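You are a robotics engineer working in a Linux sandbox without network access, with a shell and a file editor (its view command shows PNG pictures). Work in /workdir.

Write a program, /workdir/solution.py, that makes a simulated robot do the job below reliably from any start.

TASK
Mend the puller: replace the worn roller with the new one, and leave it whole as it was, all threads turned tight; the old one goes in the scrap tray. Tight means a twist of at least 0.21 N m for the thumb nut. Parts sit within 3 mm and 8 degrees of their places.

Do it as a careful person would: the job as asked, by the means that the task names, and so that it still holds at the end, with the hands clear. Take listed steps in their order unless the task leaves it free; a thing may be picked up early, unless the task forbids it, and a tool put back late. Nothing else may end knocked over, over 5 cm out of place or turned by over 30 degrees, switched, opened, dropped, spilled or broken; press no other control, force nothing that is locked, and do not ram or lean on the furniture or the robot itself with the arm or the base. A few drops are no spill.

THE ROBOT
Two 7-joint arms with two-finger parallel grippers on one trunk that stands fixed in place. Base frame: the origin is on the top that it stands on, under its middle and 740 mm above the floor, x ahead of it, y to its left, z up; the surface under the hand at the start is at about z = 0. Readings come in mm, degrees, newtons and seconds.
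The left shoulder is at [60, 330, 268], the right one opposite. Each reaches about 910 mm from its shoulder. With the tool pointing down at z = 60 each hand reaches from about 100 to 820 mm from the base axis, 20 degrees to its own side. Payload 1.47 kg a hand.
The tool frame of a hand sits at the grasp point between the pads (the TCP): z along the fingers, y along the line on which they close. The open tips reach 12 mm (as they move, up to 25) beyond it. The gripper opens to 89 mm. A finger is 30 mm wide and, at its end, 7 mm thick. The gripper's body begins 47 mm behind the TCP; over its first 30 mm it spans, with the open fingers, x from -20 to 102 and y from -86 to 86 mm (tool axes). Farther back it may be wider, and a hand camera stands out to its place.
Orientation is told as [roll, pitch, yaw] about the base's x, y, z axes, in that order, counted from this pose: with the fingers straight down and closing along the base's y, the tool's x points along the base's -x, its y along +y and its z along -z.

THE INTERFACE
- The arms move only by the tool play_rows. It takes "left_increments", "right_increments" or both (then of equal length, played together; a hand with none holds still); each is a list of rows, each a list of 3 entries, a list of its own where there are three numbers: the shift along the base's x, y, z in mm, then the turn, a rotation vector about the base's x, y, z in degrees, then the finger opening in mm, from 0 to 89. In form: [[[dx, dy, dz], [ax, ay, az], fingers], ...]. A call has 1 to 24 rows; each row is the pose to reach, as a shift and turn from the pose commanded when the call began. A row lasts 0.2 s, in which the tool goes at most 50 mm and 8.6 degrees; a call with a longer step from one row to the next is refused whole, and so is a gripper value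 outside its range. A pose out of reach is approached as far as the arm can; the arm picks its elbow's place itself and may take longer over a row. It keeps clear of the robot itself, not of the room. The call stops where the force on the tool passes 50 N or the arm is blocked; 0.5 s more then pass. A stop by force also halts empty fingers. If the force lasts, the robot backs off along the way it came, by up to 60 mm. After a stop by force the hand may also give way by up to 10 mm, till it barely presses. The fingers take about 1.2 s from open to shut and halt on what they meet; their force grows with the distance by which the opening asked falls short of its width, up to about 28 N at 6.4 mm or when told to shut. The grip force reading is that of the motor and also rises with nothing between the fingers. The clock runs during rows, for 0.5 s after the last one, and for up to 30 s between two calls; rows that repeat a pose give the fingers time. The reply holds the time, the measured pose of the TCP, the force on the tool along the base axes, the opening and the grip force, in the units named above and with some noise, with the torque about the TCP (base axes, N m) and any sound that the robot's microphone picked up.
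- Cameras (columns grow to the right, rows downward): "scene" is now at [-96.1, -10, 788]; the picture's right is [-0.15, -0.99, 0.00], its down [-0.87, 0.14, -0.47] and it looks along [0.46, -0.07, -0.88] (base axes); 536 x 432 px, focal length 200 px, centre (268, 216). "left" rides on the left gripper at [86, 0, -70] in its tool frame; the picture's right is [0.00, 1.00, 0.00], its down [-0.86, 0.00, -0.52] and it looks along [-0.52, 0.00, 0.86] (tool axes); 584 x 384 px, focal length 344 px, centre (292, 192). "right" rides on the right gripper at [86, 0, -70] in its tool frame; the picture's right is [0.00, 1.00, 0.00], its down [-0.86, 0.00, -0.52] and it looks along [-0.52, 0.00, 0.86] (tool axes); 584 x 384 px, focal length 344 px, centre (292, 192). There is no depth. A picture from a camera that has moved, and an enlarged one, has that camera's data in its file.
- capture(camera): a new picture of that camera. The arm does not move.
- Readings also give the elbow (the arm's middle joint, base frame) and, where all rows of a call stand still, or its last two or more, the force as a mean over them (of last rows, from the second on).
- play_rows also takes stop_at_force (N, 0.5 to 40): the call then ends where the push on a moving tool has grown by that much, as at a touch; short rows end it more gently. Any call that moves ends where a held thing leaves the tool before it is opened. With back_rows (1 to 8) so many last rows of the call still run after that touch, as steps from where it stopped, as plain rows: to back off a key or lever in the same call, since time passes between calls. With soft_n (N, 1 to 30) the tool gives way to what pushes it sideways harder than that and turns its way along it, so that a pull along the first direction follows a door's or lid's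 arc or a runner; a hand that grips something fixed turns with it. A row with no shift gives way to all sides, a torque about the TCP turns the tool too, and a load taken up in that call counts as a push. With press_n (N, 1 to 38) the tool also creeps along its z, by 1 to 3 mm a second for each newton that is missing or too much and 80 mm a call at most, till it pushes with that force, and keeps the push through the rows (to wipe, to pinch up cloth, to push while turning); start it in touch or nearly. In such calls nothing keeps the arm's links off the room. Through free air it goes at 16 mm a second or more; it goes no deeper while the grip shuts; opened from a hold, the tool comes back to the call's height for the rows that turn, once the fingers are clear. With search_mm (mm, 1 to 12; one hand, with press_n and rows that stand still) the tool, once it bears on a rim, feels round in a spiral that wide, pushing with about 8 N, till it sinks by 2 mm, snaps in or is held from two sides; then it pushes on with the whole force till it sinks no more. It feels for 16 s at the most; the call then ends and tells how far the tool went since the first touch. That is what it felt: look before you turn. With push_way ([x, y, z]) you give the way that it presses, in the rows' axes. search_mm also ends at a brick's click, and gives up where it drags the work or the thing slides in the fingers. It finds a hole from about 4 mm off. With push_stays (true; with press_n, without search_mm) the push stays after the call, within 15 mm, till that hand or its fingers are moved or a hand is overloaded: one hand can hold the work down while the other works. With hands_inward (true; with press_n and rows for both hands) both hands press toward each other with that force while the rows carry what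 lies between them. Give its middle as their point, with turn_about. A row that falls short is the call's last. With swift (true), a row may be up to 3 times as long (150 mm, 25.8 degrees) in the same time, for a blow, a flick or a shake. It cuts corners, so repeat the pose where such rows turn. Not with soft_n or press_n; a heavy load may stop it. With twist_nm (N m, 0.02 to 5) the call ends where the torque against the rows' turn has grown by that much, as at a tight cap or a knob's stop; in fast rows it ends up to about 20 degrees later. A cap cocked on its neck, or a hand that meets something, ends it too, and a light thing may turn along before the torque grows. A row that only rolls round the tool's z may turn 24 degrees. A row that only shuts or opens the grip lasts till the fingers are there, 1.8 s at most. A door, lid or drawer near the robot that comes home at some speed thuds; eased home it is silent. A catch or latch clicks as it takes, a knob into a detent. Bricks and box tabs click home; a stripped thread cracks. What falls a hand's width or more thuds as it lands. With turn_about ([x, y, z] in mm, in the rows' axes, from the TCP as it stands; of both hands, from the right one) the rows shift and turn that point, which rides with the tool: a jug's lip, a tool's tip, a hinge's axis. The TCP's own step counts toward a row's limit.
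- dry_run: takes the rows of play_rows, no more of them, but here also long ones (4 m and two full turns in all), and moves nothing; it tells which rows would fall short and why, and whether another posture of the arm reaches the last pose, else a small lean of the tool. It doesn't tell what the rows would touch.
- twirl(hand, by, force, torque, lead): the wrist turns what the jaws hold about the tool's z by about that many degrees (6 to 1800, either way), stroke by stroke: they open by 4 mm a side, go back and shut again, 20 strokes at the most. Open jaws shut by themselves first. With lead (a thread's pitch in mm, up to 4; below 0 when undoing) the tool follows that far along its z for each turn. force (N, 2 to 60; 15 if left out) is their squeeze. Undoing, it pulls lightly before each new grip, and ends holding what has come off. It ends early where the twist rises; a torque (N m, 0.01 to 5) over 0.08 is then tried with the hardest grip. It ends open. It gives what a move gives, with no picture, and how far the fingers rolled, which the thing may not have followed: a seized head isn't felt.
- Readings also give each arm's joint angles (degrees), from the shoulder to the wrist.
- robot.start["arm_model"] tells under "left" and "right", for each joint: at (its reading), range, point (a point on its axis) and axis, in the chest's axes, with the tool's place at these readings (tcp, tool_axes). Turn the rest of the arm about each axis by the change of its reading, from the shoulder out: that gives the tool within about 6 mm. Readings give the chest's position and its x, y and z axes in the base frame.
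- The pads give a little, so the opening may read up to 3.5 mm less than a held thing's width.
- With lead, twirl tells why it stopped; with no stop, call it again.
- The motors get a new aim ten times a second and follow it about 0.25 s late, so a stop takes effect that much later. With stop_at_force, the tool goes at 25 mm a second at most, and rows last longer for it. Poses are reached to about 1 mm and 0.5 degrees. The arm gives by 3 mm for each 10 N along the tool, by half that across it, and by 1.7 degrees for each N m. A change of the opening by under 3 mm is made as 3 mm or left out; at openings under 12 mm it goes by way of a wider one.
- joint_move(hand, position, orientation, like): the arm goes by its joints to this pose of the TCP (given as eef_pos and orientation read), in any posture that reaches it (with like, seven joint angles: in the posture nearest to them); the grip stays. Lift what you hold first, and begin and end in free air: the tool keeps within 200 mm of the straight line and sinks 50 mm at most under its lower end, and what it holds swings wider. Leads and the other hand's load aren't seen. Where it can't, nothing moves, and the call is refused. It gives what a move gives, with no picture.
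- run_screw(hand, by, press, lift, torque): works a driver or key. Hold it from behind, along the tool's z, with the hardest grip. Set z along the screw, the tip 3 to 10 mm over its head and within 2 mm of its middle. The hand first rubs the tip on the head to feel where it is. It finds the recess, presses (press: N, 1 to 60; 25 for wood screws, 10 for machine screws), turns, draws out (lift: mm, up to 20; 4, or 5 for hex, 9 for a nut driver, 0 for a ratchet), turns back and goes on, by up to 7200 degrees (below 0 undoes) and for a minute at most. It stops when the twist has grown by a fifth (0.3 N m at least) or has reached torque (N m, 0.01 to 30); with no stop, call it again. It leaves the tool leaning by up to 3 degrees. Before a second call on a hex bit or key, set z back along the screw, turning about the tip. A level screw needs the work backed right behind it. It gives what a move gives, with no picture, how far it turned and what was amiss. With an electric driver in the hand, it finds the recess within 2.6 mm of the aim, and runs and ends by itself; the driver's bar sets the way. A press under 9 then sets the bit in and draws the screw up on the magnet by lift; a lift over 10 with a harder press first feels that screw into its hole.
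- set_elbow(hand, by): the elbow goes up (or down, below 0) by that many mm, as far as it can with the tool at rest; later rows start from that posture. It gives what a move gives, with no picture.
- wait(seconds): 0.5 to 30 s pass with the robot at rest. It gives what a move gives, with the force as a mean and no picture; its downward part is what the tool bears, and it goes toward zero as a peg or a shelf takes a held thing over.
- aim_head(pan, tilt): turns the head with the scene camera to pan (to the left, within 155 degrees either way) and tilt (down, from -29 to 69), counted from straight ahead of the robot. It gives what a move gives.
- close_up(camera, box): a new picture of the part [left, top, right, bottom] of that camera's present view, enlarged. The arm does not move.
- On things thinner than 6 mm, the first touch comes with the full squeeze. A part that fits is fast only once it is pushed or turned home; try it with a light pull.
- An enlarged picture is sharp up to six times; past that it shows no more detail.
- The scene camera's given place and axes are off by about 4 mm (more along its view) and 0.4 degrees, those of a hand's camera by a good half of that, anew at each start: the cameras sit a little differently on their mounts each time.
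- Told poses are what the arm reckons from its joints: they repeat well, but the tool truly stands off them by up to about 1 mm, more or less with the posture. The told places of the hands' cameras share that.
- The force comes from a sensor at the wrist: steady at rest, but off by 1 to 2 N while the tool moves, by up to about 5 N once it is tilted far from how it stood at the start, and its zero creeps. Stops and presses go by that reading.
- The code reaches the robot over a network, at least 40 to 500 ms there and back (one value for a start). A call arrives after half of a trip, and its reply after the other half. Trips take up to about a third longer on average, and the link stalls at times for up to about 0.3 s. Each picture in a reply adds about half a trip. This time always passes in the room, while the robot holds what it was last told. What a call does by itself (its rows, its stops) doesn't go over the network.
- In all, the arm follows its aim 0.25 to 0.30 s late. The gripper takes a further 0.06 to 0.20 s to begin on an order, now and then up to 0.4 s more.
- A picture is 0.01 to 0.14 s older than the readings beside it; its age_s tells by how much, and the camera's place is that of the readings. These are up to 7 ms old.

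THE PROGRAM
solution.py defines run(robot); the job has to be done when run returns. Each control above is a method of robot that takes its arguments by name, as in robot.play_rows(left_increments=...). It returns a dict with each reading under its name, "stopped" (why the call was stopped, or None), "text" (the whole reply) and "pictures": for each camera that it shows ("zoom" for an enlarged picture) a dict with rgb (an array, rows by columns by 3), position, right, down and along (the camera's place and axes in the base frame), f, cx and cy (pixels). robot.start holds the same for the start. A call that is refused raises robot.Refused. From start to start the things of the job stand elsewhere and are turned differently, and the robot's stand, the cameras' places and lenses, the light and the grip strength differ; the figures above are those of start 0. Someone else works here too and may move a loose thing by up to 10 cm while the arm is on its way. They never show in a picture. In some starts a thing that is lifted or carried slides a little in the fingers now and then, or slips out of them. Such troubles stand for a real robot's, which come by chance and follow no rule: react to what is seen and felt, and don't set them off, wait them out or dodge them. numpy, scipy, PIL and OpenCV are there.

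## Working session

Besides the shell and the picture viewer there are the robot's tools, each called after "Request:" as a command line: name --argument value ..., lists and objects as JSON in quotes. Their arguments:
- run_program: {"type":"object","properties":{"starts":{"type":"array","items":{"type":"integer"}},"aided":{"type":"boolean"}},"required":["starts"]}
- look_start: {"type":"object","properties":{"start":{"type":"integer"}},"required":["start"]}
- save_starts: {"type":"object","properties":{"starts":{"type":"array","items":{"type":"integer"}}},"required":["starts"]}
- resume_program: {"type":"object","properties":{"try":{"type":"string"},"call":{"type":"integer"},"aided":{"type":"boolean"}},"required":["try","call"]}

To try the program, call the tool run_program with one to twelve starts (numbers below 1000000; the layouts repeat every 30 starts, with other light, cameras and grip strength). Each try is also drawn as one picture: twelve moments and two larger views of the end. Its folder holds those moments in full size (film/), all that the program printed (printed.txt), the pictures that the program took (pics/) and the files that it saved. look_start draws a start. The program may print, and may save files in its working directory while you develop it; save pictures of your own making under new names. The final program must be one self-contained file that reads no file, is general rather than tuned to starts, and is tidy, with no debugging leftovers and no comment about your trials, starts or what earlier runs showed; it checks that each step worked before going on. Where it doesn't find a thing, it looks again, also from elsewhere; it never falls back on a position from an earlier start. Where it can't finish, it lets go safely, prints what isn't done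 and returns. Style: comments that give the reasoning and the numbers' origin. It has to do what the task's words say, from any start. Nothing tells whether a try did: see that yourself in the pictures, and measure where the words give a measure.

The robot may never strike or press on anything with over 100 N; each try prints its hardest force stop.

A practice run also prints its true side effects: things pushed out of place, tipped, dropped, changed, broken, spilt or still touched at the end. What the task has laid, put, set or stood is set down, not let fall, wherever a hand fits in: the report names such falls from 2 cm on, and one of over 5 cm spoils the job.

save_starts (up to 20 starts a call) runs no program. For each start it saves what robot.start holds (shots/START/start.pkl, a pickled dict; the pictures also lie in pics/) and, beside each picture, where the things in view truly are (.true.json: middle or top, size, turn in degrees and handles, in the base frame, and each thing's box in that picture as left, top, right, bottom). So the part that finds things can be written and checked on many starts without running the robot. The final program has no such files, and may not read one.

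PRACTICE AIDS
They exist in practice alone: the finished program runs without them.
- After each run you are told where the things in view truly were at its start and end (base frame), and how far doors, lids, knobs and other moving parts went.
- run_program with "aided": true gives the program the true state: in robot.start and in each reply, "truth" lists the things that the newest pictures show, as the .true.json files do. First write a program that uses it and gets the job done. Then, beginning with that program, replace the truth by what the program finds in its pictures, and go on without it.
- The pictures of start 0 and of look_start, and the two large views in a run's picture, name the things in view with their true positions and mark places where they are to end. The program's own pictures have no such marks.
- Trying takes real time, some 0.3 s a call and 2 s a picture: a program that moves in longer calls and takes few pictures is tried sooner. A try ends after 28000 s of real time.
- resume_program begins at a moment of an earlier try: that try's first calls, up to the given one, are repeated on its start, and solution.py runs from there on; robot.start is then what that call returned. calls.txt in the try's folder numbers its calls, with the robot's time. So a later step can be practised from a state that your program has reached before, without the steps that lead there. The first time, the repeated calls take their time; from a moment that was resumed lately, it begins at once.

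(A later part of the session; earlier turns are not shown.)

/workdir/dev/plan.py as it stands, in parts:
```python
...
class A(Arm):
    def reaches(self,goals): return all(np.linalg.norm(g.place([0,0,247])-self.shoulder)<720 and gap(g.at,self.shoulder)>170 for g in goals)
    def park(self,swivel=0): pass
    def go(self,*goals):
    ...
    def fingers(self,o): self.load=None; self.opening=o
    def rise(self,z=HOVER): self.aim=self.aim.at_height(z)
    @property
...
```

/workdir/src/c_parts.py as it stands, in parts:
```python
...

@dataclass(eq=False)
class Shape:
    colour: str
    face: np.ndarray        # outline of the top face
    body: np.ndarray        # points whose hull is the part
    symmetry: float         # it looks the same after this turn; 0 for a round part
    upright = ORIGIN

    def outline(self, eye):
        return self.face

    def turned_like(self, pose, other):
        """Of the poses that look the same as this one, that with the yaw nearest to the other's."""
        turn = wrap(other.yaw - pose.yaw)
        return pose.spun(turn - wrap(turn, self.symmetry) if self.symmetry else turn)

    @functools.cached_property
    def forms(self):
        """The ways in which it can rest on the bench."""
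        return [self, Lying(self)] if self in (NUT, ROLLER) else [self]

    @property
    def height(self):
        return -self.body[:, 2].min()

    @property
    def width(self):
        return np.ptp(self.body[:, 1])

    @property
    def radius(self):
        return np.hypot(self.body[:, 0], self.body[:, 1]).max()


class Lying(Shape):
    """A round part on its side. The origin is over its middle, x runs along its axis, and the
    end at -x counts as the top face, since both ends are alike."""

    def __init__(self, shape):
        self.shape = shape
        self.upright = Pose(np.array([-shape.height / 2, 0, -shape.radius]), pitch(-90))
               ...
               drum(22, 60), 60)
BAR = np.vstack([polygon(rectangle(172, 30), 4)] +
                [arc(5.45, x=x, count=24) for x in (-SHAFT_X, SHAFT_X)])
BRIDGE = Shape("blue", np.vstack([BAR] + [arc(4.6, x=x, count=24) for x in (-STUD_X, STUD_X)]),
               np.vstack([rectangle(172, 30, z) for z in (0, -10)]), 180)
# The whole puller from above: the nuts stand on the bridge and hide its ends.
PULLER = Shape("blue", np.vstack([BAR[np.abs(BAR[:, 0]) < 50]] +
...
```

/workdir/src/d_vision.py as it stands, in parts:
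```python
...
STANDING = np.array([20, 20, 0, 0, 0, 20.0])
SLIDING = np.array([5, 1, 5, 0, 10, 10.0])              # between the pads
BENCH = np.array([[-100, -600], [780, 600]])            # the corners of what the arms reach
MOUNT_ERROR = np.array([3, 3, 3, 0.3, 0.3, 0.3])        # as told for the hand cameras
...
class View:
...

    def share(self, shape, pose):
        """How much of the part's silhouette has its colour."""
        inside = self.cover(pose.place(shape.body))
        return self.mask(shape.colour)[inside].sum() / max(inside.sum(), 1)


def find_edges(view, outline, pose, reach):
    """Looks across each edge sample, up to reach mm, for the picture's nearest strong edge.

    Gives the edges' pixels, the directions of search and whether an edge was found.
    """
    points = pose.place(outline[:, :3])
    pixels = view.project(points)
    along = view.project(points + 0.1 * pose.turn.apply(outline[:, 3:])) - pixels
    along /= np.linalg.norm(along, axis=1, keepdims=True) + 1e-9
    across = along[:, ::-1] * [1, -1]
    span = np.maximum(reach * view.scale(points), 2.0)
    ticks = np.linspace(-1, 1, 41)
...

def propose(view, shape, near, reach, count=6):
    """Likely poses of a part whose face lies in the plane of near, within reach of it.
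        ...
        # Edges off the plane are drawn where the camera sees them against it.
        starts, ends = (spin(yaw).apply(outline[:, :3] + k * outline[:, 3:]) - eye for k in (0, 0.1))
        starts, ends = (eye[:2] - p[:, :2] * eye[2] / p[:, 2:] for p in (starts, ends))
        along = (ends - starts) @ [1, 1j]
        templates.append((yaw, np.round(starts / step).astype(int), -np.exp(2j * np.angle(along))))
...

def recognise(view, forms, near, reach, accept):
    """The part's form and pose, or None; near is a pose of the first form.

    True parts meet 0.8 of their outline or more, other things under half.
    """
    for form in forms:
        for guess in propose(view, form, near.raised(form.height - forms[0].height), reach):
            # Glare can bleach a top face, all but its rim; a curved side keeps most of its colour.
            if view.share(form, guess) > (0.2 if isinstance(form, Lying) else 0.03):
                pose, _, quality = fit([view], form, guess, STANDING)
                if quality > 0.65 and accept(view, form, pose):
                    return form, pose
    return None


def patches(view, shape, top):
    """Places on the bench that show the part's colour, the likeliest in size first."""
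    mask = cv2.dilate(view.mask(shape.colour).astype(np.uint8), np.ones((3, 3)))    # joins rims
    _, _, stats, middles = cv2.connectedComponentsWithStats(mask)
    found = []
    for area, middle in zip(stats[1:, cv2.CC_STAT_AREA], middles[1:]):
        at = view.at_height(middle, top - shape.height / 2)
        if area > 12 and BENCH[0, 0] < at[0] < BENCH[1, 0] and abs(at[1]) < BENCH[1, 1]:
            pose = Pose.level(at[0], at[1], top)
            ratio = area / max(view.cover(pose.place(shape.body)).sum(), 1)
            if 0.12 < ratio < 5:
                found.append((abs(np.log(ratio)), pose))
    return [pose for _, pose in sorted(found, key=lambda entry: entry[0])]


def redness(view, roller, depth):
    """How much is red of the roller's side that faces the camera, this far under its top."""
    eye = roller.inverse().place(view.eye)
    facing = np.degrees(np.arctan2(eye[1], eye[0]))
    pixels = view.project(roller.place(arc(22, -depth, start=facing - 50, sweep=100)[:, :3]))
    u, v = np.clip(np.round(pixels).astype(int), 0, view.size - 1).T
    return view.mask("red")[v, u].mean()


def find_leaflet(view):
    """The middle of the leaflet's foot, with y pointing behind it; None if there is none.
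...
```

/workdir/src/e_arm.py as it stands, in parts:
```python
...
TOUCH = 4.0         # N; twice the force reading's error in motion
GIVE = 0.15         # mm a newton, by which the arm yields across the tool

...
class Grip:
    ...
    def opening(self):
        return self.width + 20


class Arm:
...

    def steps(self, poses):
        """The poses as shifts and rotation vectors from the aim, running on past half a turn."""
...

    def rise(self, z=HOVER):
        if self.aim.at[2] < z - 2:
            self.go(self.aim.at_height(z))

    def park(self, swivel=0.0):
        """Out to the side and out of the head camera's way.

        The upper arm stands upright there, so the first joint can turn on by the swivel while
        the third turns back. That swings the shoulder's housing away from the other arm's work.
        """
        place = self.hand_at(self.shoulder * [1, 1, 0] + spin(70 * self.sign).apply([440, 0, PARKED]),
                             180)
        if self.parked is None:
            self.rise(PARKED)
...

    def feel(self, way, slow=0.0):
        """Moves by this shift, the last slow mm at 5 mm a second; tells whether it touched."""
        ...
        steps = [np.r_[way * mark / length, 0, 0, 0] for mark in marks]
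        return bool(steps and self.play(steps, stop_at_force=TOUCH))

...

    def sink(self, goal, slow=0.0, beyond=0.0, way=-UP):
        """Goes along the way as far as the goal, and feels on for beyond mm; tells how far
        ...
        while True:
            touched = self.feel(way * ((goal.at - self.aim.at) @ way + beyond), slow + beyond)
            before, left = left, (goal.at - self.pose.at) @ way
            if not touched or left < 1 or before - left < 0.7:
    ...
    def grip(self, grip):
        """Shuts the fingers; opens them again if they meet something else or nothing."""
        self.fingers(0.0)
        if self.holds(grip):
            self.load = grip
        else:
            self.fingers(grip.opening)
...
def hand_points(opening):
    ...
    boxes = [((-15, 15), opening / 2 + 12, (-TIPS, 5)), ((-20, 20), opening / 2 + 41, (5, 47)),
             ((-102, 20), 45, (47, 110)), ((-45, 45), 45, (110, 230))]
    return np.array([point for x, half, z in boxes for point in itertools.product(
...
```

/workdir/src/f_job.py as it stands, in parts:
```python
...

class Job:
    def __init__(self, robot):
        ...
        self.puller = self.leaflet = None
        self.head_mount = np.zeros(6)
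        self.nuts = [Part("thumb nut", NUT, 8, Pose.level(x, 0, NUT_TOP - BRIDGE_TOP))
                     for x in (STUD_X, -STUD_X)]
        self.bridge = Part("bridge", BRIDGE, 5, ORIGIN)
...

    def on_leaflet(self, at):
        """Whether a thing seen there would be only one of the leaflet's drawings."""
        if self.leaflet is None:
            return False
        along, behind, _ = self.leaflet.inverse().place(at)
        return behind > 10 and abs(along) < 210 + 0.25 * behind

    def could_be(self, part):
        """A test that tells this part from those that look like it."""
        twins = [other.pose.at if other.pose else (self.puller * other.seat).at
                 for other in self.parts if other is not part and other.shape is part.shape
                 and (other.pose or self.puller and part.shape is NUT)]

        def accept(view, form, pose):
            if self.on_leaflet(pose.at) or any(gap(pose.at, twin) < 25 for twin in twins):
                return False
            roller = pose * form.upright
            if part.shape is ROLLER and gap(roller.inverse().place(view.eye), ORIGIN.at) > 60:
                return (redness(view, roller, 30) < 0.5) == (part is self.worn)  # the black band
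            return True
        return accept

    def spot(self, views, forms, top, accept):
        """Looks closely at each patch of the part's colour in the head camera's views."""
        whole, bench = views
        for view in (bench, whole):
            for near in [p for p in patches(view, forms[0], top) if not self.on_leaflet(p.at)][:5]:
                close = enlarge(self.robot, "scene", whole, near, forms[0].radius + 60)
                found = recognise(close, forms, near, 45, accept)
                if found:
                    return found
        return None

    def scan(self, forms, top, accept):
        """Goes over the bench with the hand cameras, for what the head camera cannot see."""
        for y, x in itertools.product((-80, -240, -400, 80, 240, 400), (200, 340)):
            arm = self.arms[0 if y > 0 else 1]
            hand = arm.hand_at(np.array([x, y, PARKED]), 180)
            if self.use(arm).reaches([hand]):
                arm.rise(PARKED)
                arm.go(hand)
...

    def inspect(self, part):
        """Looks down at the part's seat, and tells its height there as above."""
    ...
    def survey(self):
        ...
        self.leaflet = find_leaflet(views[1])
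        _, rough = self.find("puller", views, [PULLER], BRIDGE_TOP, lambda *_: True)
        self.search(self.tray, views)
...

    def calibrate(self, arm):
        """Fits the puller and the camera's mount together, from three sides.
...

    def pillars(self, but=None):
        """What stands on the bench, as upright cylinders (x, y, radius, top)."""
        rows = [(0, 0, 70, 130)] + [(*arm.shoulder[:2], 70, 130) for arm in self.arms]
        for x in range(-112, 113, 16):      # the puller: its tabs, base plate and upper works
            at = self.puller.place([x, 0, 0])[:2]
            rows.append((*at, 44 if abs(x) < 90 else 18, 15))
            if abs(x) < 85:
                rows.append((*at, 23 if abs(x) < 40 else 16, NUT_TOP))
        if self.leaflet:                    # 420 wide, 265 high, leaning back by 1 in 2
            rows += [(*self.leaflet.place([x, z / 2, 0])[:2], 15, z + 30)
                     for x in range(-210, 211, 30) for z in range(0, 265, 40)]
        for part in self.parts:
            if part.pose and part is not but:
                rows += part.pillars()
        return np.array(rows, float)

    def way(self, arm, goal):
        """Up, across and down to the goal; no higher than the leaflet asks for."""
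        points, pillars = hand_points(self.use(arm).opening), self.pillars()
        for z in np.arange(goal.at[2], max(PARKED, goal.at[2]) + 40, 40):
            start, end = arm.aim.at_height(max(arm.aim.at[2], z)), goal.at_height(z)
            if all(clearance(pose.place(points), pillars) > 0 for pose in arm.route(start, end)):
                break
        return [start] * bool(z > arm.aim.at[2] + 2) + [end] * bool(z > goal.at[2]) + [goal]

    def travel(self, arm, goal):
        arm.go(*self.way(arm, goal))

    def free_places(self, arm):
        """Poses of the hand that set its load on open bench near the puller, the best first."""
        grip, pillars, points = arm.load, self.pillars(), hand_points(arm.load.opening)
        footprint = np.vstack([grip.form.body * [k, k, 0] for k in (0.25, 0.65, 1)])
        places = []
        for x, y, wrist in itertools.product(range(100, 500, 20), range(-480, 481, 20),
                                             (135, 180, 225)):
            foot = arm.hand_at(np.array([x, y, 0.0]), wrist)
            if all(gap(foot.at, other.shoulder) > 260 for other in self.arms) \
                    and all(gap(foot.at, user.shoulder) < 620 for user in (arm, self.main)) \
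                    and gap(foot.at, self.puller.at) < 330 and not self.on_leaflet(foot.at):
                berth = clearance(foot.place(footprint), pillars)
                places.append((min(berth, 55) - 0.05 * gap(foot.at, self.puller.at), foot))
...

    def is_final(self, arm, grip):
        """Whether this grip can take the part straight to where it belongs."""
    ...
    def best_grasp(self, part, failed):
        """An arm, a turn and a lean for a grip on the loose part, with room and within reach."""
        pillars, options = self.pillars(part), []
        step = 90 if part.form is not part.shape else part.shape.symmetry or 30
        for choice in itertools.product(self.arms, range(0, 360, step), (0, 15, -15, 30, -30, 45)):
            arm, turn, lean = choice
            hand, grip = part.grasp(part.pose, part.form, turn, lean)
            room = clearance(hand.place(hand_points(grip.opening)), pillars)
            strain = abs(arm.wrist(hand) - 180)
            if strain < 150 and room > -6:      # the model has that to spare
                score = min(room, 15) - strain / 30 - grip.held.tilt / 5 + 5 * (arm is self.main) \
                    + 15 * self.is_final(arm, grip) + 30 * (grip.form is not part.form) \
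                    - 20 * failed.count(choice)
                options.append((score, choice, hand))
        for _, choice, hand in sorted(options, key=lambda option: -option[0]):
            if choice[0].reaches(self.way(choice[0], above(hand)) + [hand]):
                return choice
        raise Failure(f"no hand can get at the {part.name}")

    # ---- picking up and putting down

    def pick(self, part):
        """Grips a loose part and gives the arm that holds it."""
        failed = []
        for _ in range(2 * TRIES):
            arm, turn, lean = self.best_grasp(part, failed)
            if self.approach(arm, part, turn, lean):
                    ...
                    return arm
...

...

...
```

```bash
cd /workdir; mkdir -p old; cp -r src old/src_019; cat > /tmp/e1.py <<'E'
exec(open('/tmp/ed.py').read())
between('c_parts.py','@dataclass(eq=False)\nclass Shape','BAR = np.vstack','''@dataclass(eq=False)
class Shape:
    """A part as it stands in the puller, or another form in which it can rest."""
    colour: str
    face: np.ndarray        # outline of the top face
    body: np.ndarray        # points whose hull is the part
    symmetry: float         # it looks the same after this turn; 0 for a round part
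    upright = ORIGIN

    def outline(self, eye):
        return self.face

    def turned_like(self, pose, other):
        """Of the poses that look the same as this one, that with the yaw nearest to the other's."""
        turn = wrap(other.yaw - pose.yaw)
        return pose.spun(turn - wrap(turn, self.symmetry) if self.symmetry else turn)

    def pillars(self, pose):
        """Upright cylinders (x, y, radius, top) that stand for it: one, or a fence of them."""
        if self.symmetry < 180:
            return [(*pose.at[:2], self.radius + 2, pose.at[2])]
        halves = np.maximum(np.abs(self.body[:, :2]).max(0) - 6, 0)
        xs, ys = (np.linspace(-half, half, int(half / 7) + 2) for half in halves)
        return [(*pose.place([x, y, 0])[:2], 8, pose.at[2])
                for x in xs for y in ys if abs(x) == xs[-1] or abs(y) == ys[-1]]

    @property
    def grip_turns(self):
        """The turns of the hand at which the fingers can close on it."""
        return range(0, 360, self.symmetry or 30)

    @property
    def height(self):
        return -self.body[:, 2].min()

    @property
    def radius(self):
        return np.hypot(self.body[:, 0], self.body[:, 1]).max()


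class Lying(Shape):
    """A round part on its side. The origin is over its middle and its top face is towards -x.

    It is given as drums (radius, upper and lower end), the widest first, and a ring on both ends.
    """
    grip_turns = range(0, 360, 90)

    def __init__(self, shape, symmetry, ring, *drums):
        self.ring, self.drums = ring, drums
        self.upright = Pose(np.array([-shape.height / 2, 0, -shape.radius]), pitch(-90))
        super().__init__(shape.colour, None, self.upright.place(shape.body), symmetry)

    def outline(self, eye):
        """What shows of the rims from there, and the lines where the sides turn away."""
        eye = self.upright.inverse().place(eye)
        away, edges = gap(eye, ORIGIN.at), []
        for radius, upper, lower in self.drums:
            half = np.degrees(np.arccos(radius / max(away, radius)))
            start = np.degrees(np.arctan2(eye[1], eye[0])) - half
            edges += [arc(radius, end, 0, 16, start, 2 * half) for end in (upper, lower)]
            nearer = upper if eye[2] > (upper + lower) / 2 else lower
            edges.append(arc(radius, nearer, 0, 16, start + 2 * half, 360 - 2 * half))
            for angle in (start, start + 2 * half):
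                rim = spin(angle).apply([radius, 0, 0])
                edges.append(line(rim + upper * UP, rim + lower * UP, int(upper - lower) // 4 + 2))
        if abs(eye[2]) > 0.3 * away:
            edges.append(arc(self.ring, 0 if eye[2] > 0 else lower, count=16))
        edges = np.vstack(edges)
        radius, _, lower = self.drums[0]
        if eye[2] > lower:          # the widest drum hides some of what is under it
            share = (lower - edges[:, 2:3]) / np.maximum(eye[2] - edges[:, 2:3], 1e-6)
            through = edges[:, :2] + share * (eye[:2] - edges[:, :2])
            edges = edges[(share[:, 0] <= 0) | (np.linalg.norm(through, axis=1) > radius)]
        return np.c_[self.upright.place(edges[:, :3]), self.upright.turn.apply(edges[:, 3:])]


class Heap(Shape):
    """The rough bulk of a part that has fallen against something and so fits no other form."""
    grip_turns = range(0, 360, 30)


# A nut is a knurled disc on a collar. A roller's two ends are alike, and so are the bridge's faces.
NUT = Shape("brass", np.vstack([arc(14.05, count=40), arc(4.15, count=24)]), drum(15, 16), 0)
UPSIDE_DOWN_NUT = Shape("brass", np.vstack([arc(9), arc(4.15, count=24), arc(14.6, -5, count=40)]),
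                        NUT.body, 0)
ROLLER = Shape("red", np.vstack([arc(21, -0.45), arc(12.05, count=40),
                                 polygon(arc(6.9, count=6, start=-30)[:, :3], 1.1)]),
               drum(22, 60), 60)
''')
sub('c_parts.py','''               np.vstack([rectangle(172, 30, z) for z in (0, -10)]), 180)
''','''               np.vstack([rectangle(length, 30, z) for length in (172, 124, 74, 24)
                          for z in (0, -10)]), 180)
''')
s=open('/workdir/src/c_parts.py').read().rstrip('\n')+'''
# How each can rest on the bench; a quarter turn leads from one form to the one before it.
FORMS = {NUT: [NUT, Lying(NUT, 360, 4.15, (14.6, 0, -11), (9, -11, -16)), UPSIDE_DOWN_NUT],
         ROLLER: [ROLLER, Lying(ROLLER, 180, 12, (22, 0, -60))], BRIDGE: [BRIDGE], TRAY: [TRAY]}
'''
open('/workdir/src/c_parts.py','w').write(s)

sub('d_vision.py','''SLIDING = np.array([5, 1, 5, 0, 10, 10.0])              # between the pads
''','''IN_FINGERS = np.array([3, 1, 5, 0, 0, 10.0])
ON_PINS = np.array([0.3, 0.3, 5, 0, 0, 10.0])
SEEN = 0.7      # share of the outline met: 0.8 or more by a true part, under 0.6 by other things
''')
between('d_vision.py','    def share(self','def find_edges','''    def share(self, shape, pose):
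        """How much of the part's silhouette has its colour."""
        inside = self.cover(pose.place(shape.body))
        return self.mask(shape.colour)[inside].sum() / max(inside.sum(), 1)

    def hits(self, mask, points):
        """Whether each point is seen within the mask."""
        pixels = self.project(points)
        u, v = np.clip(np.round(pixels).astype(int), 0, self.size - 1).T
        return mask[v, u] & self.shows(pixels)

    def apart(self, a, b):
        """How far apart two points seem, in mm at the first."""
        return np.linalg.norm(self.project(a) - self.project(b)) / self.scale(a)[()]


''')
sub('d_vision.py','/ self.scale(a)[()]','/ self.scale(a)')
sub('d_vision.py','def propose(','''def fit_height(view, shape, guess, rises, freedom):
    """The pose of a part that may be higher than guessed by any of the rises; None if not seen."""
    fits = [fit([view], shape, guess.raised(rise), freedom) for rise in rises]
    pose, _, quality = max(fits, key=lambda result: result[2])
    return pose if quality > SEEN else None


def propose(''')
between('d_vision.py','def recognise(','def patches(','''def recognise(view, forms, near, reach, accept):
    """The part's form and pose, or None; near is a pose of the first form.

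    A nut's forms share some edges, so the one with most edges met over edges missed is taken.
    """
    found = []
    for form in forms:
        for guess in propose(view, form, near.raised(form.height - forms[0].height), reach):
            # Glare can bleach a top face, all but its rim; a curved side keeps most of its colour.
            if view.share(form, guess) > (0.2 if isinstance(form, Lying) else 0.03):
                pose, _, quality = fit([view], form, guess, STANDING)
                if quality > SEEN and accept(view, form, pose):
                    count = len(form.outline(pose.inverse().place(view.eye)))
                    found.append(((quality - 0.5) * count, (form, pose)))
                    break
    return max(found, key=lambda entry: entry[0])[1] if found else None


def carve(views, shape, near, others):
    """The heap near there that has the part's colour from all sides, and its pose; or None.

    The others are points round each known thing of a like colour, which is left out.
    """
    points = np.mgrid[-120:121:3, -120:121:3, 2:150:3].reshape(3, -1).T + near.at * [1, 1, 0]
    votes = 0
    for view in views:
        mask = cv2.morphologyEx(view.mask(shape.colour).astype(np.uint8), cv2.MORPH_CLOSE,
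                                np.ones((7, 7))) > 0        # fills in bores and glints
        for other in others:
            mask &= ~view.cover(other)
        votes = votes + view.hits(mask, points)
    for needed in range(len(views), 1, -1):                 # the puller may hide it from one side
        cloud = points[votes >= needed]
        if len(cloud) * 3 ** 3 > 4000:                      # half a nut's volume
            cloud = cloud[np.linalg.norm(cloud - np.median(cloud, 0), axis=1) < shape.radius + 20]
            if len(cloud) * 3 ** 3 > 4000:
                middle = cloud.mean(0)
                x, y = np.linalg.eigh(np.cov(cloud[:, :2].T))[1][:, 1]      # its long way
                pose = Pose.level(*middle, np.degrees(np.arctan2(y, x)))
                body = pose.inverse().place(cloud[::len(cloud) // 200 + 1])
                half = -body[:, 2].min()
                return Heap(shape.colour, None, body - half * UP, 180), pose.raised(half)
    return None


''')
between('d_vision.py','    pixels = view.project(roller.place(arc(22','def find_leaflet','''    side = roller.place(arc(22, -depth, start=facing - 50, sweep=100)[:, :3])
    return view.hits(view.mask("red"), side).mean()


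''')
sub('d_vision.py','''        starts, ends = (spin(yaw).apply(outline[:, :3] + k * outline[:, 3:]) - eye for k in (0, 0.1))
''','''        starts, ends = (spin(yaw).apply(outline[:, :3] + k * outline[:, 3:]) - eye
                        for k in (0, 0.1))
''')
s=open('/workdir/src/d_vision.py').read().rstrip('\n')+'\n'; open('/workdir/src/d_vision.py','w').write(s)

sub('e_arm.py','''GIVE = 0.15 ''','''FIRM = 11.0         # N; more than a roller's friction on its hexagon, half of what the grip holds
GIVE = 0.15 ''')
between('e_arm.py','    def rise(','    def park(','''    def rise(self, z=HOVER):
        """Goes straight up to that height, or as far as the arm reaches."""
        if self.aim.at[2] < z - 2:
            stopped = self.play(self.steps(self.route(self.aim, self.aim.at_height(z))))
            if stopped:
                raise Failure(f"the {self.side} arm was {stopped}")

''')
sub('e_arm.py','''        place = self.hand_at(self.shoulder * [1, 1, 0] + spin(70 * self.sign).apply([440, 0, PARKED]),
                             180)
''','''        out = spin(70 * self.sign).apply([440, 0, PARKED])
        place = self.hand_at(self.shoulder * [1, 1, 0] + out, 180)
''')
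sub('e_arm.py','def feel(self, way, slow=0.0):','def feel(self, way, slow=0.0, force=TOUCH):')
sub('e_arm.py','stop_at_force=TOUCH))','stop_at_force=force))')
sub('e_arm.py','def sink(self, goal, slow=0.0, beyond=0.0, way=-UP):','def sink(self, goal, slow=0.0, beyond=0.0, way=-UP, force=TOUCH):')
sub('e_arm.py','''            touched = self.feel(way * ((goal.at - self.aim.at) @ way + beyond), slow + beyond)
''','''            length = (goal.at - self.aim.at) @ way + beyond
            touched = self.feel(length * way, slow + beyond, force)
''')
sub('e_arm.py','''        self.fingers(0.0)
        if self.holds(grip):''','''        self.fingers(0.0)
        if isinstance(grip.form, Heap) and self.read("grip_width") > 7:     # the bridge is 10 thick
            grip.width = float(self.read("grip_width"))
        if self.holds(grip):''')
sub('e_arm.py','''        return self.width + 20
''','''        return min(self.width + 20, 89)
''')
sub('e_arm.py','(110, 230))]','(110, 290))]')
E
python /tmp/e1.py; cat > /tmp/e2.py <<'E'
exec(open('/tmp/ed.py').read())
between('f_job.py','@dataclass(eq=False)\nclass Part','class Job:','''@dataclass(eq=False)
class Part:
    name: str
    shape: Shape
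    depth: float = 0        # of a grip's middle under the top face
    seat: Pose = None       # its place in the puller's frame
    scrap: bool = False     # then it need not be stood up if it has fallen over
    lift: float = 0         # how far over its seat it was last seen on its pins
    pose: Pose = None       # where it was last seen loose; None in the puller or in a hand
    form: Shape = None      # how it rests there
    mistaken: tuple = ()    # places where it seemed to be till a hand's camera looked

    def grasp(self, pose, form, turn=0.0, lean=0.0):
        """The hand's pose and the grip, with the hand turned and leant by so much on the part.

        The tips go 12 mm past the grip's middle, or till 2 mm over what the part rests on; a
        leaning pad, 30 mm wide, takes the part nearer to its low corner.
        """
        turned = pose.spun(turn)
        width = np.ptp(spin(-turn).apply(form.body)[:, 1])
        depth = self.depth if form is self.shape else form.height / 2
        middle = Pose(pose.back(-depth).at, turned.turn * pitch(lean))
        sine, _, cosine = pitch(lean).apply(UP)
        aside = 10 * sine
        room = form.height - depth - 2 - abs(sine) * (15 - abs(aside))
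        hand = middle * Pose.level(-aside, 0, TIPS - min(12, room / cosine))
        pose = form.turned_like(pose, turned)
        if isinstance(form, Heap):      # it is let go askew, which topples a bridge on its edge
            pose = Pose(pose.at, turned.turn * Rotation.from_euler("x", 25, degrees=True)
                        * spin(pose.yaw - turned.yaw))
        elif form is not self.shape and not self.scrap and lean <= 0 \\
                and abs(wrap(pose.yaw - turned.yaw)) < 1:
            # From over its top end, the hand can give it a quarter turn towards upright.
            forms = FORMS[self.shape]
            form = forms[forms.index(form) - 1]
            pose = Pose(middle.at, turned.turn * pitch(-90)).back(form.height / 2)
        return hand, Grip(self, form, hand.inverse() * pose, width)


''')
sub('f_job.py','''        self.head_mount = np.zeros(6)
''','''        self.head_mount = np.zeros(6)
        self.kept_free = []         # pillars that keep a place for the bridge
''')
between('f_job.py','    def on_leaflet','    def inspect(','''    def on_leaflet(self, at):
        """Whether a thing seen there would be only one of the leaflet's drawings."""
        if self.leaflet is None:
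            return False
        along, behind, _ = self.leaflet.inverse().place(at)
        return behind > 10 and abs(along) < 210 + 0.25 * behind

    def others(self, part=None):
        """Form and pose of each other part whose place is known, loose or in the puller."""
        others = [other for other in self.parts if other is not part]
        if self.worn.pose or part is self.worn:     # the rollers have one seat between them
            others = [other for other in others if other.pose or other is not self.worn]
        return [(other.form, other.pose) if other.pose else (other.shape, self.puller * other.seat)
                for other in others if other.pose or self.puller and other.seat]

    def could_be(self, part):
        """A test that tells this part from those that look like it."""
        twins = [pose.back(-form.height / 2).at for form, pose in self.others(part)
                 if form.colour == part.shape.colour and form is not TRAY]

        def accept(view, form, pose):
            middle = pose.back(-form.height / 2).at
            if self.on_leaflet(pose.at) or any(view.apart(middle, twin) < 18 for twin in twins):
                return False
            roller = pose * form.upright
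            if part.shape is ROLLER and gap(roller.inverse().place(view.eye), ORIGIN.at) > 60:
                return (redness(view, roller, 30) < 0.5) == (part is self.worn)  # the black band
            return True
        return accept

    def sightings(self, views, shape, top):
        """A camera, its view and the places there that have the part's colour: first from the
        head, then from the hands, which go over the bench for what the head cannot see."""
        whole, bench = views or self.overview()
        yield "scene", whole, patches(bench, shape, top) + patches(whole, shape, top)
        for y, x in itertools.product((-80, 80, -240, 240, -400, 400), (200, 340, 480)):
            arm = self.arms[0 if y > 100 else 1]
            hand = self.use(arm).hand_at(np.array([x, y, PARKED]), 180)
            arm.rise(PARKED)
            if arm.reaches([hand]):
                arm.go(hand)
                view = arm.view()
                yield arm.side, view, patches(view, shape, top)

    def spot(self, camera, view, places, forms, accept):
        """Looks closely at each of the places; gives the form and pose found, or None."""
        for near in places:
            if view.shows(view.project(near.at)):
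                close = enlarge(self.robot, camera, view, near, forms[0].radius + 60)
                found = recognise(close, forms, near, 45, accept)
                if found:
                    return found
        return None

    def sift(self, places):
        """The first few places that are neither on the leaflet nor the same as an earlier one."""
        return [near for k, near in enumerate(places) if not self.on_leaflet(near.at)
                and all(gap(near.at, earlier.at) > 20 for earlier in places[:k])][:6]

    def find_puller(self, views):
        for camera, view, places in self.sightings(views, PULLER, BRIDGE_TOP):
            found = self.spot(camera, view, self.sift(places), [PULLER], lambda *_: True)
            if found:
                return found[1]
        raise Failure("the puller is not to be found")

    def search(self, part, views=None):
        """Finds a loose part anywhere on the bench."""
        top, could_be = part.shape.height, self.could_be(part)
        # At the tray, which is yellow, a nut makes no patch of its own.
        round_tray = [self.tray.pose.at_height(top) * Pose.level(x, y, 0)
                      for x in (0, -80, 80) for y in (0, -70, 70)] if part.shape is NUT else []

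        def accept(view, form, pose):
            return could_be(view, form, pose) and all(gap(pose.at, at) > 15 for at in part.mistaken)

        for camera, view, places in self.sightings(views, part.shape, top):
            places = self.sift(places)
            found = self.spot(camera, view, places + round_tray, FORMS[part.shape], accept) \\
                or self.find_heap(part, view, places)
            if found:
                part.form, part.pose = found
                return
        raise Failure(f"the {part.name} is not to be found")

    def find_heap(self, part, view, places):
        """Looks from three sides at each patch of the part's colour that no known thing makes."""
        if part is self.tray:
            return None
        # The worn roller's orange can pass for red or brass. Their places are good to 10 mm.
        alike = [pose.place(form.body + 10 * np.sign(form.body - form.body.mean(0)))
                 for form, pose in self.others(part)
                 if part.shape is not BRIDGE and form.colour in (part.shape.colour, "red")]
        for near in places:
            middle = near.back(-part.shape.height / 2).at[None]
            if not any(view.hits(view.cover(other), middle)[0] for other in alike):
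                arm = min(self.arms, key=lambda arm: gap(arm.shoulder, near.at)
                          - 300 * (arm is self.main))
                views = []
                for wrist in (60, 180, 300):    # the camera stands 170 mm out, and looks back
                    hand = arm.hand_at(near.at_height(HOVER + 60).at, wrist) * Pose.level(-85, 0, 0)
                    way = self.way(arm, hand)
                    if arm.reaches(way):
                        arm.go(*way)
                        views.append(arm.view())
                found = carve(views, part.shape, near, alike) if len(views) > 1 else None
                if found:
                    return found
        return None

    def look(self, arm, part, reach):
        """Finds a loose part anew with the hand camera, near where it was; tells whether it did."""
        view = arm.view()
        found = recognise(view, FORMS[part.shape], part.pose.at_height(part.shape.height), reach,
                          self.could_be(part))
        if found:
            part.form, pose = found
            if part.form is ROLLER:     # the bore's corners need more pixels
                close = enlarge(self.robot, arm.side, view, pose, 30)
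                pose = fit([close], ROLLER, pose, STANDING)[0]
            part.pose = part.form.turned_like(pose, part.pose)
        return found is not None

    def height_on_pins(self, view, part):
        """How far the part stands over its seat in the puller; None if it is not there."""
        seat = self.puller * part.seat
        pose = fit_height(view, part.shape, seat, range(0, 25, 4), ON_PINS)
        if pose is None:
            return None
        part.pose, part.lift = None, max(pose.at[2] - seat.at[2], 0)
        return part.lift

''')
between('f_job.py','        _, rough = self.find("puller"','    def calibrate','''        self.puller = rough = self.find_puller(views)
        self.search(self.tray, views if all(arm.parked is not None for arm in self.arms) else None)
        self.search(self.new, views if all(arm.parked is not None for arm in self.arms) else None)
        self.main = min(self.arms, key=lambda arm: gap(arm.shoulder, self.tray.pose.at))
        self.calibrate(self.main)
        # The head camera is up to 12 mm off at the bench; the puller tells by how much.
        error = self.puller.at - rough.at
        self.head_mount[:3] += views[0].axes @ error
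        for pose in (self.leaflet, self.tray.pose, self.new.pose):
            if pose:
                pose.at = pose.at + error
        # The bridge needs the most room, so its place is chosen before the nuts take theirs.
        _, grip = self.bridge.grasp(ORIGIN, BRIDGE)
        self.kept_free = BRIDGE.pillars(self.free_places(self.main, grip)[0] * grip.held)

''')
between('f_job.py','    def pillars(self, but','    def is_final','''    def pillars(self, but=None):
        """What stands on the bench, as upright cylinders (x, y, radius, top)."""
        rows = [(0, 0, 70, 130)] + [(*arm.shoulder[:2], 70, 130) for arm in self.arms]
        # Along the puller: base plate and tabs, posts, knurled roller, gear and shaft.
        fixed = [(x, 44 if abs(x) < 90 else 18, 15) for x in range(-112, 113, 16)]
        fixed += [(x, 10, PIN_TOPS[NUT]) for x in (-STUD_X, STUD_X)]
        fixed += [(-SHAFT_X, 24, ROLLER_TOP), (SHAFT_X, 24, 24)]
        fixed += [(x, 8, PIN_TOPS[ROLLER]) for x in (-SHAFT_X, SHAFT_X)]
        rows += [(*self.puller.place([x, 0, 0])[:2], radius, top) for x, radius, top in fixed]
        if self.leaflet:    # 420 wide, 265 high, leaning back by 1 in 2; a brush can topple it
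            rows += [(*self.leaflet.place([x, z / 2, 0])[:2], 25, z + 30)
                     for x in range(-210, 211, 30) for z in range(0, 265, 43)]
        for form, pose in self.others(but):
            rows += form.pillars(pose)
        return np.array(rows, float)

    def way(self, arm, goal):
        """Up, across and down to the goal; no higher than the hand and its load need to pass."""
        points, load = hand_points(self.use(arm).opening), arm.load
        if load:
            points = np.vstack([points, load.held.place(load.form.body)])
        pillars = self.pillars(load and load.part)
        for z in np.arange(goal.at[2], max(PARKED, goal.at[2]) + 40, 20):
            start, end = arm.aim.at_height(max(arm.aim.at[2], z)), goal.at_height(z)
            if all(clearance(pose.place(points), pillars) > 0 for pose in arm.route(start, end)):
                break
        return [start] * bool(z > arm.aim.at[2] + 2) + [end] * bool(z > goal.at[2]) + [goal]

    def travel(self, arm, goal):
        arm.go(*self.way(arm, goal))

    def free_places(self, arm, grip):
        """Poses of the hand that set its load on open bench near the puller, the best first."""
        pillars, points = self.pillars(grip.part), hand_points(grip.opening)
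        if self.bridge.pose is None and grip.part is not self.bridge and self.kept_free:
            pillars = np.vstack([pillars, self.kept_free])
        # The hand cannot lie flatter than 65 degrees; the part settles the rest by itself.
        rest = Pose(grip.form.height * UP, pitch(min(0, 65 - grip.held.tilt)))
        hand = rest * grip.held.inverse()
        lowest = np.vstack([hand.place(points), rest.place(grip.form.body)])[:, 2].min()
        hand, footprint = hand.raised(-lowest), grip.form.body * [1, 1, 0]
        places = []
        for x, y in itertools.product(range(100, 500, 20), range(-480, 481, 20)):
            at = np.array([x, y, 0.0])
            # Within easy reach, out of the tray, and not so far back that the leaflet is between.
            if all(gap(at, other.shoulder) > 250 for other in self.arms) \\
                    and all(gap(at, user.shoulder) < 640 for user in (arm, self.main)) \\
                    and gap(at, self.puller.at) < 330 and gap(at, self.tray.pose.at) > 80 \\
                    and not (self.leaflet and self.leaflet.inverse().place(at)[1] > -60):
                for wrist in range(90, 271, 18):
                    foot = arm.hand_at(at, wrist)
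                    strain = max(abs(wrist - 180), abs(wrap(wrist + hand.yaw - 180)))
                    berth = clearance(foot.place(footprint), pillars)
                    if berth > 8 and strain < 140:
                        score = min(berth, 40) - gap(at, self.puller.at) / 15 - strain / 20
                        places.append((score, foot * hand))
        places = [(score + min(2 * room, room / 2, 10), hand)
                  for score, hand in sorted(places, key=lambda place: -place[0])[:500]
                  for room in [clearance(hand.place(points), pillars)]]
        if not places:
            raise Failure(f"there is no room for the {grip.part.name}")
        return [hand for _, hand in sorted(places, key=lambda place: -place[0])]

''')
between('f_job.py','        pillars, options = self.pillars(part), []','    # ---- picking up','''        pillars, options = self.pillars(part), []
        for choice in itertools.product(self.arms, part.form.grip_turns, (0, 15, -15, 30, -30, 45)):
            arm, turn, lean = choice
            hand, grip = part.grasp(part.pose, part.form, turn, lean)
            room = clearance(hand.place(hand_points(grip.opening)), pillars)
            strain = abs(arm.wrist(hand) - 180)
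            if strain < 150 and grip.width < 75 and room > -15:     # a touch only stops the hand
                score = min(3 * room, room, 15) - strain / 30 - grip.held.tilt / 5 \\
                    - abs(lean) / 30 - grip.width / 10 - 20 * failed.count(choice) \\
                    + 15 * (arm is self.main) + 15 * self.is_final(arm, grip) \\
                    + 30 * (grip.form is not part.form) \\
                    + 5 * (part is self.bridge and turn == 0)       # the way round that it was
                options.append((score, choice, hand))
        for _, choice, hand in sorted(options, key=lambda option: -option[0]):
            if choice[0].reaches(self.way(choice[0], above(hand)) + [hand]):
                return choice
        raise Failure(f"no hand can get at the {part.name}")

''')
between('f_job.py','    def pick(self','    def fetch(','''    def pick(self, part):
        """Grips a loose part and gives the arm that holds it."""
        failed = []
        for _ in range(2 * TRIES):
            arm, turn, lean = self.best_grasp(part, failed)
            if self.approach(arm, part, turn, lean):
                hand, grip = part.grasp(part.pose, part.form, turn, lean)
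                short = arm.sink(hand, 5, way=-hand.axis)
                # If the tips keep landing early, the part lies on something, like the base plate.
                if 3 <= short < 16 and (len(failed) > 1 or isinstance(part.form, Heap)):
                    arm.go(arm.aim.back(4))
                    short = 0
                if short < 3 and arm.grip(grip):
                    part.pose, part.mistaken = None, ()
                    return arm
                failed.append((arm, turn, lean))
                arm.go(above(arm.aim))
                if isinstance(part.form, Heap):
                    self.search(part)
        raise Failure(f"the {part.name} cannot be picked up")

    def approach(self, arm, part, turn, lean):
        """Brings the open fingers to 50 mm from the grip; tells whether the part is as planned.

        Someone may shift the part meanwhile, so it is looked at from above and again from close.
        """
        form = part.form
        hand, grip = part.grasp(part.pose, form, turn, lean)
        self.travel(arm, above(hand))
        arm.fingers(grip.opening)
        for far in (True, False):
            before = part.pose
            if not self.look(arm, part, 130 if far else 20) and far and not isinstance(form, Heap):
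                part.mistaken += (before.at,)
                self.search(part)
                return False
            if part.form is not form or gap(part.pose.at, before.at) > 15 \\
                    or abs(wrap(part.pose.yaw - before.yaw)) > 12:
                return False
            distance = (arm.aim.at - hand.at) @ hand.axis
            hand, _ = part.grasp(part.pose, form, turn, lean)
            arm.go(hand.back(distance))
            if far and arm.sink(hand.back(50), way=-hand.axis) > 2:
                return False
        return True

    def set_down(self, arm, hand):
        """Lowers the load till it rests, and lets go; not if something holds it up early.

        A load may have slid down in the fingers, and a heap's underside is only guessed.
        """
        grip = arm.load
        doubt = 35 if isinstance(grip.form, Heap) else 0
        if arm.sink(hand, 12, 5 + doubt) > 15 + doubt:
            return False
        pose = arm.pose * grip.held
        grip.part.form = grip.form
        grip.part.pose = Pose.level(*pose.at[:2], grip.form.height, pose.yaw)
        arm.let_go()
        return True

    def put_down(self, arm):
        """Sets the load on a free place of the bench, if may be one that it gets to low down."""
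        places, tried = self.free_places(arm, arm.load), []
        for detour, hand in itertools.product((25, PARKED), places[:150]):
            if all(gap(hand.at, other.at) > 30 or abs(wrap(hand.yaw - other.yaw)) > 30
                   for other in tried):
                way = self.way(arm, hand.raised(CLEAR))
                if way[0].at[2] < max(hand.at[2] + CLEAR, arm.aim.at[2]) + detour:
                    tried.append(hand)
                    if arm.reaches(way + [hand]):
                        arm.go(*way)
                        if self.set_down(arm, hand):
                            return
        raise Failure(f"there is no room to put the {arm.load.part.name} down")

''')
sub('f_job.py','''        hand, grip = part.grasp(Pose.level(*(self.puller * part.seat).at, yaw), part.shape)
''','''        place = Pose.level(*(self.puller * part.seat).at, yaw).raised(part.lift)
        hand, grip = part.grasp(place, part.shape)
''')
sub('f_job.py','''        height = 0.0
        for _ in range(25): ''','''        height = min(nut.lift, THREAD)
        for _ in range(25): ''')
between('f_job.py','    def take_off(','    def in_tray','''    def take_off(self, part):
        """Takes a part out of the puller; one that has slipped and leans on it is moved away."""
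        if part.pose is None:
            self.put_down(self.lift_off(part))
        elif isinstance(part.form, Heap):
            self.put_down(self.pick(part))
        if part is self.bridge:
            self.kept_free = []

''')
sub('f_job.py','''            arm = self.fetch(worn)
            self.see_tray(arm)
''','''            try:
                arm = self.fetch(worn)
            except Failure:
                if worn.pose and self.in_tray(worn):    # it has slipped in, out of the fingers' way
                    return
                raise
            self.see_tray(arm)
''')
between('f_job.py','    def in_hand(','    def check_seated','''    def in_hand(self, arm):
        """Measures anew how the load sits in the fingers; gives its pose, or None if not seen."""
        view, grip = arm.view(), arm.load
        guess = view.hand * grip.held
        if grip.form is not BRIDGE:
            view = enlarge(self.robot, arm.side, view, guess.raised(-3), grip.form.radius + 10)
        pose = fit_height(view, grip.form, guess, range(-12, 13, 3), IN_FINGERS)
        if pose:
            pose = grip.form.turned_like(pose, guess)
            grip.held = view.hand.inverse() * pose
        return pose

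    def offer(self, part):
        """Fetches a part and lines it up over its pins; gives the hand's pose for its seat."""
        over = PIN_TOPS[part.shape] + 14 - ((self.puller * part.seat).at[2] - part.shape.height)
        for _ in range(TRIES):
            arm = self.fetch(part)
            easy = (arm.hand_at((self.puller * part.seat).at, STROKE_FROM + STROKE)
                    if part.shape is NUT else arm.along(self.puller))
            seat = part.shape.turned_like(self.puller * part.seat, easy)
            hand = seat * arm.load.held.inverse()
            self.travel(arm, hand.at_height(CLEAR + part.shape.height - arm.load.held.at[2]))
            arm.sink(hand.raised(over))
            for _ in range(3):
                pose = self.in_hand(arm)
                if pose is None:
                    break
                miss = seat.at - pose.at
                turn = wrap(seat.yaw - pose.yaw) if part.shape.symmetry else 0
                hand = Pose.level(*(arm.aim.at + miss), arm.aim.yaw + turn)
                if gap(miss, ORIGIN.at) < 1.2:          # a third of that is this landing's scatter
                    return Pose(hand.at - 0.3 * miss * [1, 1, 0], hand.turn)
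                arm.go(hand.raised(over))
            self.put_down(arm)          # it has tilted in the fingers: grip it afresh
        raise Failure(f"the {part.name} keeps sliding in the fingers")

    def lower(self, seated, height, nudges, slow, beyond=0.0, force=TOUCH):
        """Lowers the load over its pins, to that height above the hand's pose for its seat.

        Where it is held up, and has not just slid in the fingers, it is lifted and nudged.
        """
        arm, goal = self.main, seated.raised(height)
        arm.go(goal.at_height(arm.aim.at[2]))
        for nudge in nudges:
            if arm.sink(goal, slow, beyond, force=force) < 2:
                return
            seen = self.height_on_pins(arm.view(), arm.load.part)
            if seen is not None and seen < height + 1.5:
                return
            arm.go(arm.aim.raised(3), goal.nudged(nudge).at_height(arm.aim.at[2] + 3))
        self.draw_off(arm)
        raise Failure(f"the {arm.load.part.name} does not go down")

''')
between('f_job.py','        self.lower(hand.raised(55)','        for _ in range(25):\n            stopped','''        self.lower(hand, 55, SHIFTS, 15)                # over the shaft's tip
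        self.lower(hand, 10, TWISTS, 18, force=FIRM)    # onto the hexagon, its lowest 20 mm
        self.main.sink(hand, 10, 3, force=FIRM)
        self.main.let_go()
        self.check_seated(roller)

    def fit_bridge(self, bridge):
        self.lower(self.offer(bridge), 0, SHIFTS, 30, 3)
        self.main.let_go()
        self.check_seated(bridge)

    def screw_on(self, nut):
        arm, height = self.main, THREAD
        self.lower(self.offer(nut), THREAD, SHIFTS, 15, 3)
''')
sub('f_job.py','''                    arm.let_go()
                else:
                    self.put_down(arm)''','''                    arm.let_go()
                    self.inspect(part)
                else:
                    self.put_down(arm)''')
between('f_job.py','        failures, lost = 0, None','    def steps(','''        failures, lost, failed = 0, None, False
        for _ in range(2 * TRIES):
            try:
                self.empty_hands()
                if failed:
                    self.overview()     # parking gives the arms their usual posture back
                if lost and self.inspect(lost) is None:     # else it has dropped onto its pins
                    self.search(lost)
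                lost, failed = None, False
                return step(*parts)
            except Dropped as dropped:
                lost, = dropped.args
            except (Failure, self.robot.Refused):
                failures, failed = failures + 1, True
                if failures == 3:
                    raise
        raise Failure("things keep slipping out of the fingers")

''')
sub('f_job.py','''                if failed:
                    self.overview()     # parking gives the arms their usual posture back
''','''                for arm in self.arms if failed else ():
                    arm.park()          # that gives it its usual posture back
''')
E
python /tmp/e2.py; ./build.sh final; python dev/plan.py 2>&1 | tail -40
```

```text
1518 solution.py
Traceback (most recent call last):
  File "/workdir/dev/plan.py", line 43, in <module>
    txt[0]+=' | %d %d'%(clearance(np.array(part.pillars())[:,:3]*[1,1,0],pil)-6,clearance(hand.place(hand_points(50)),pil))
                                           ^^^^^^^^^^^^
AttributeError: 'Part' object has no attribute 'pillars'
```

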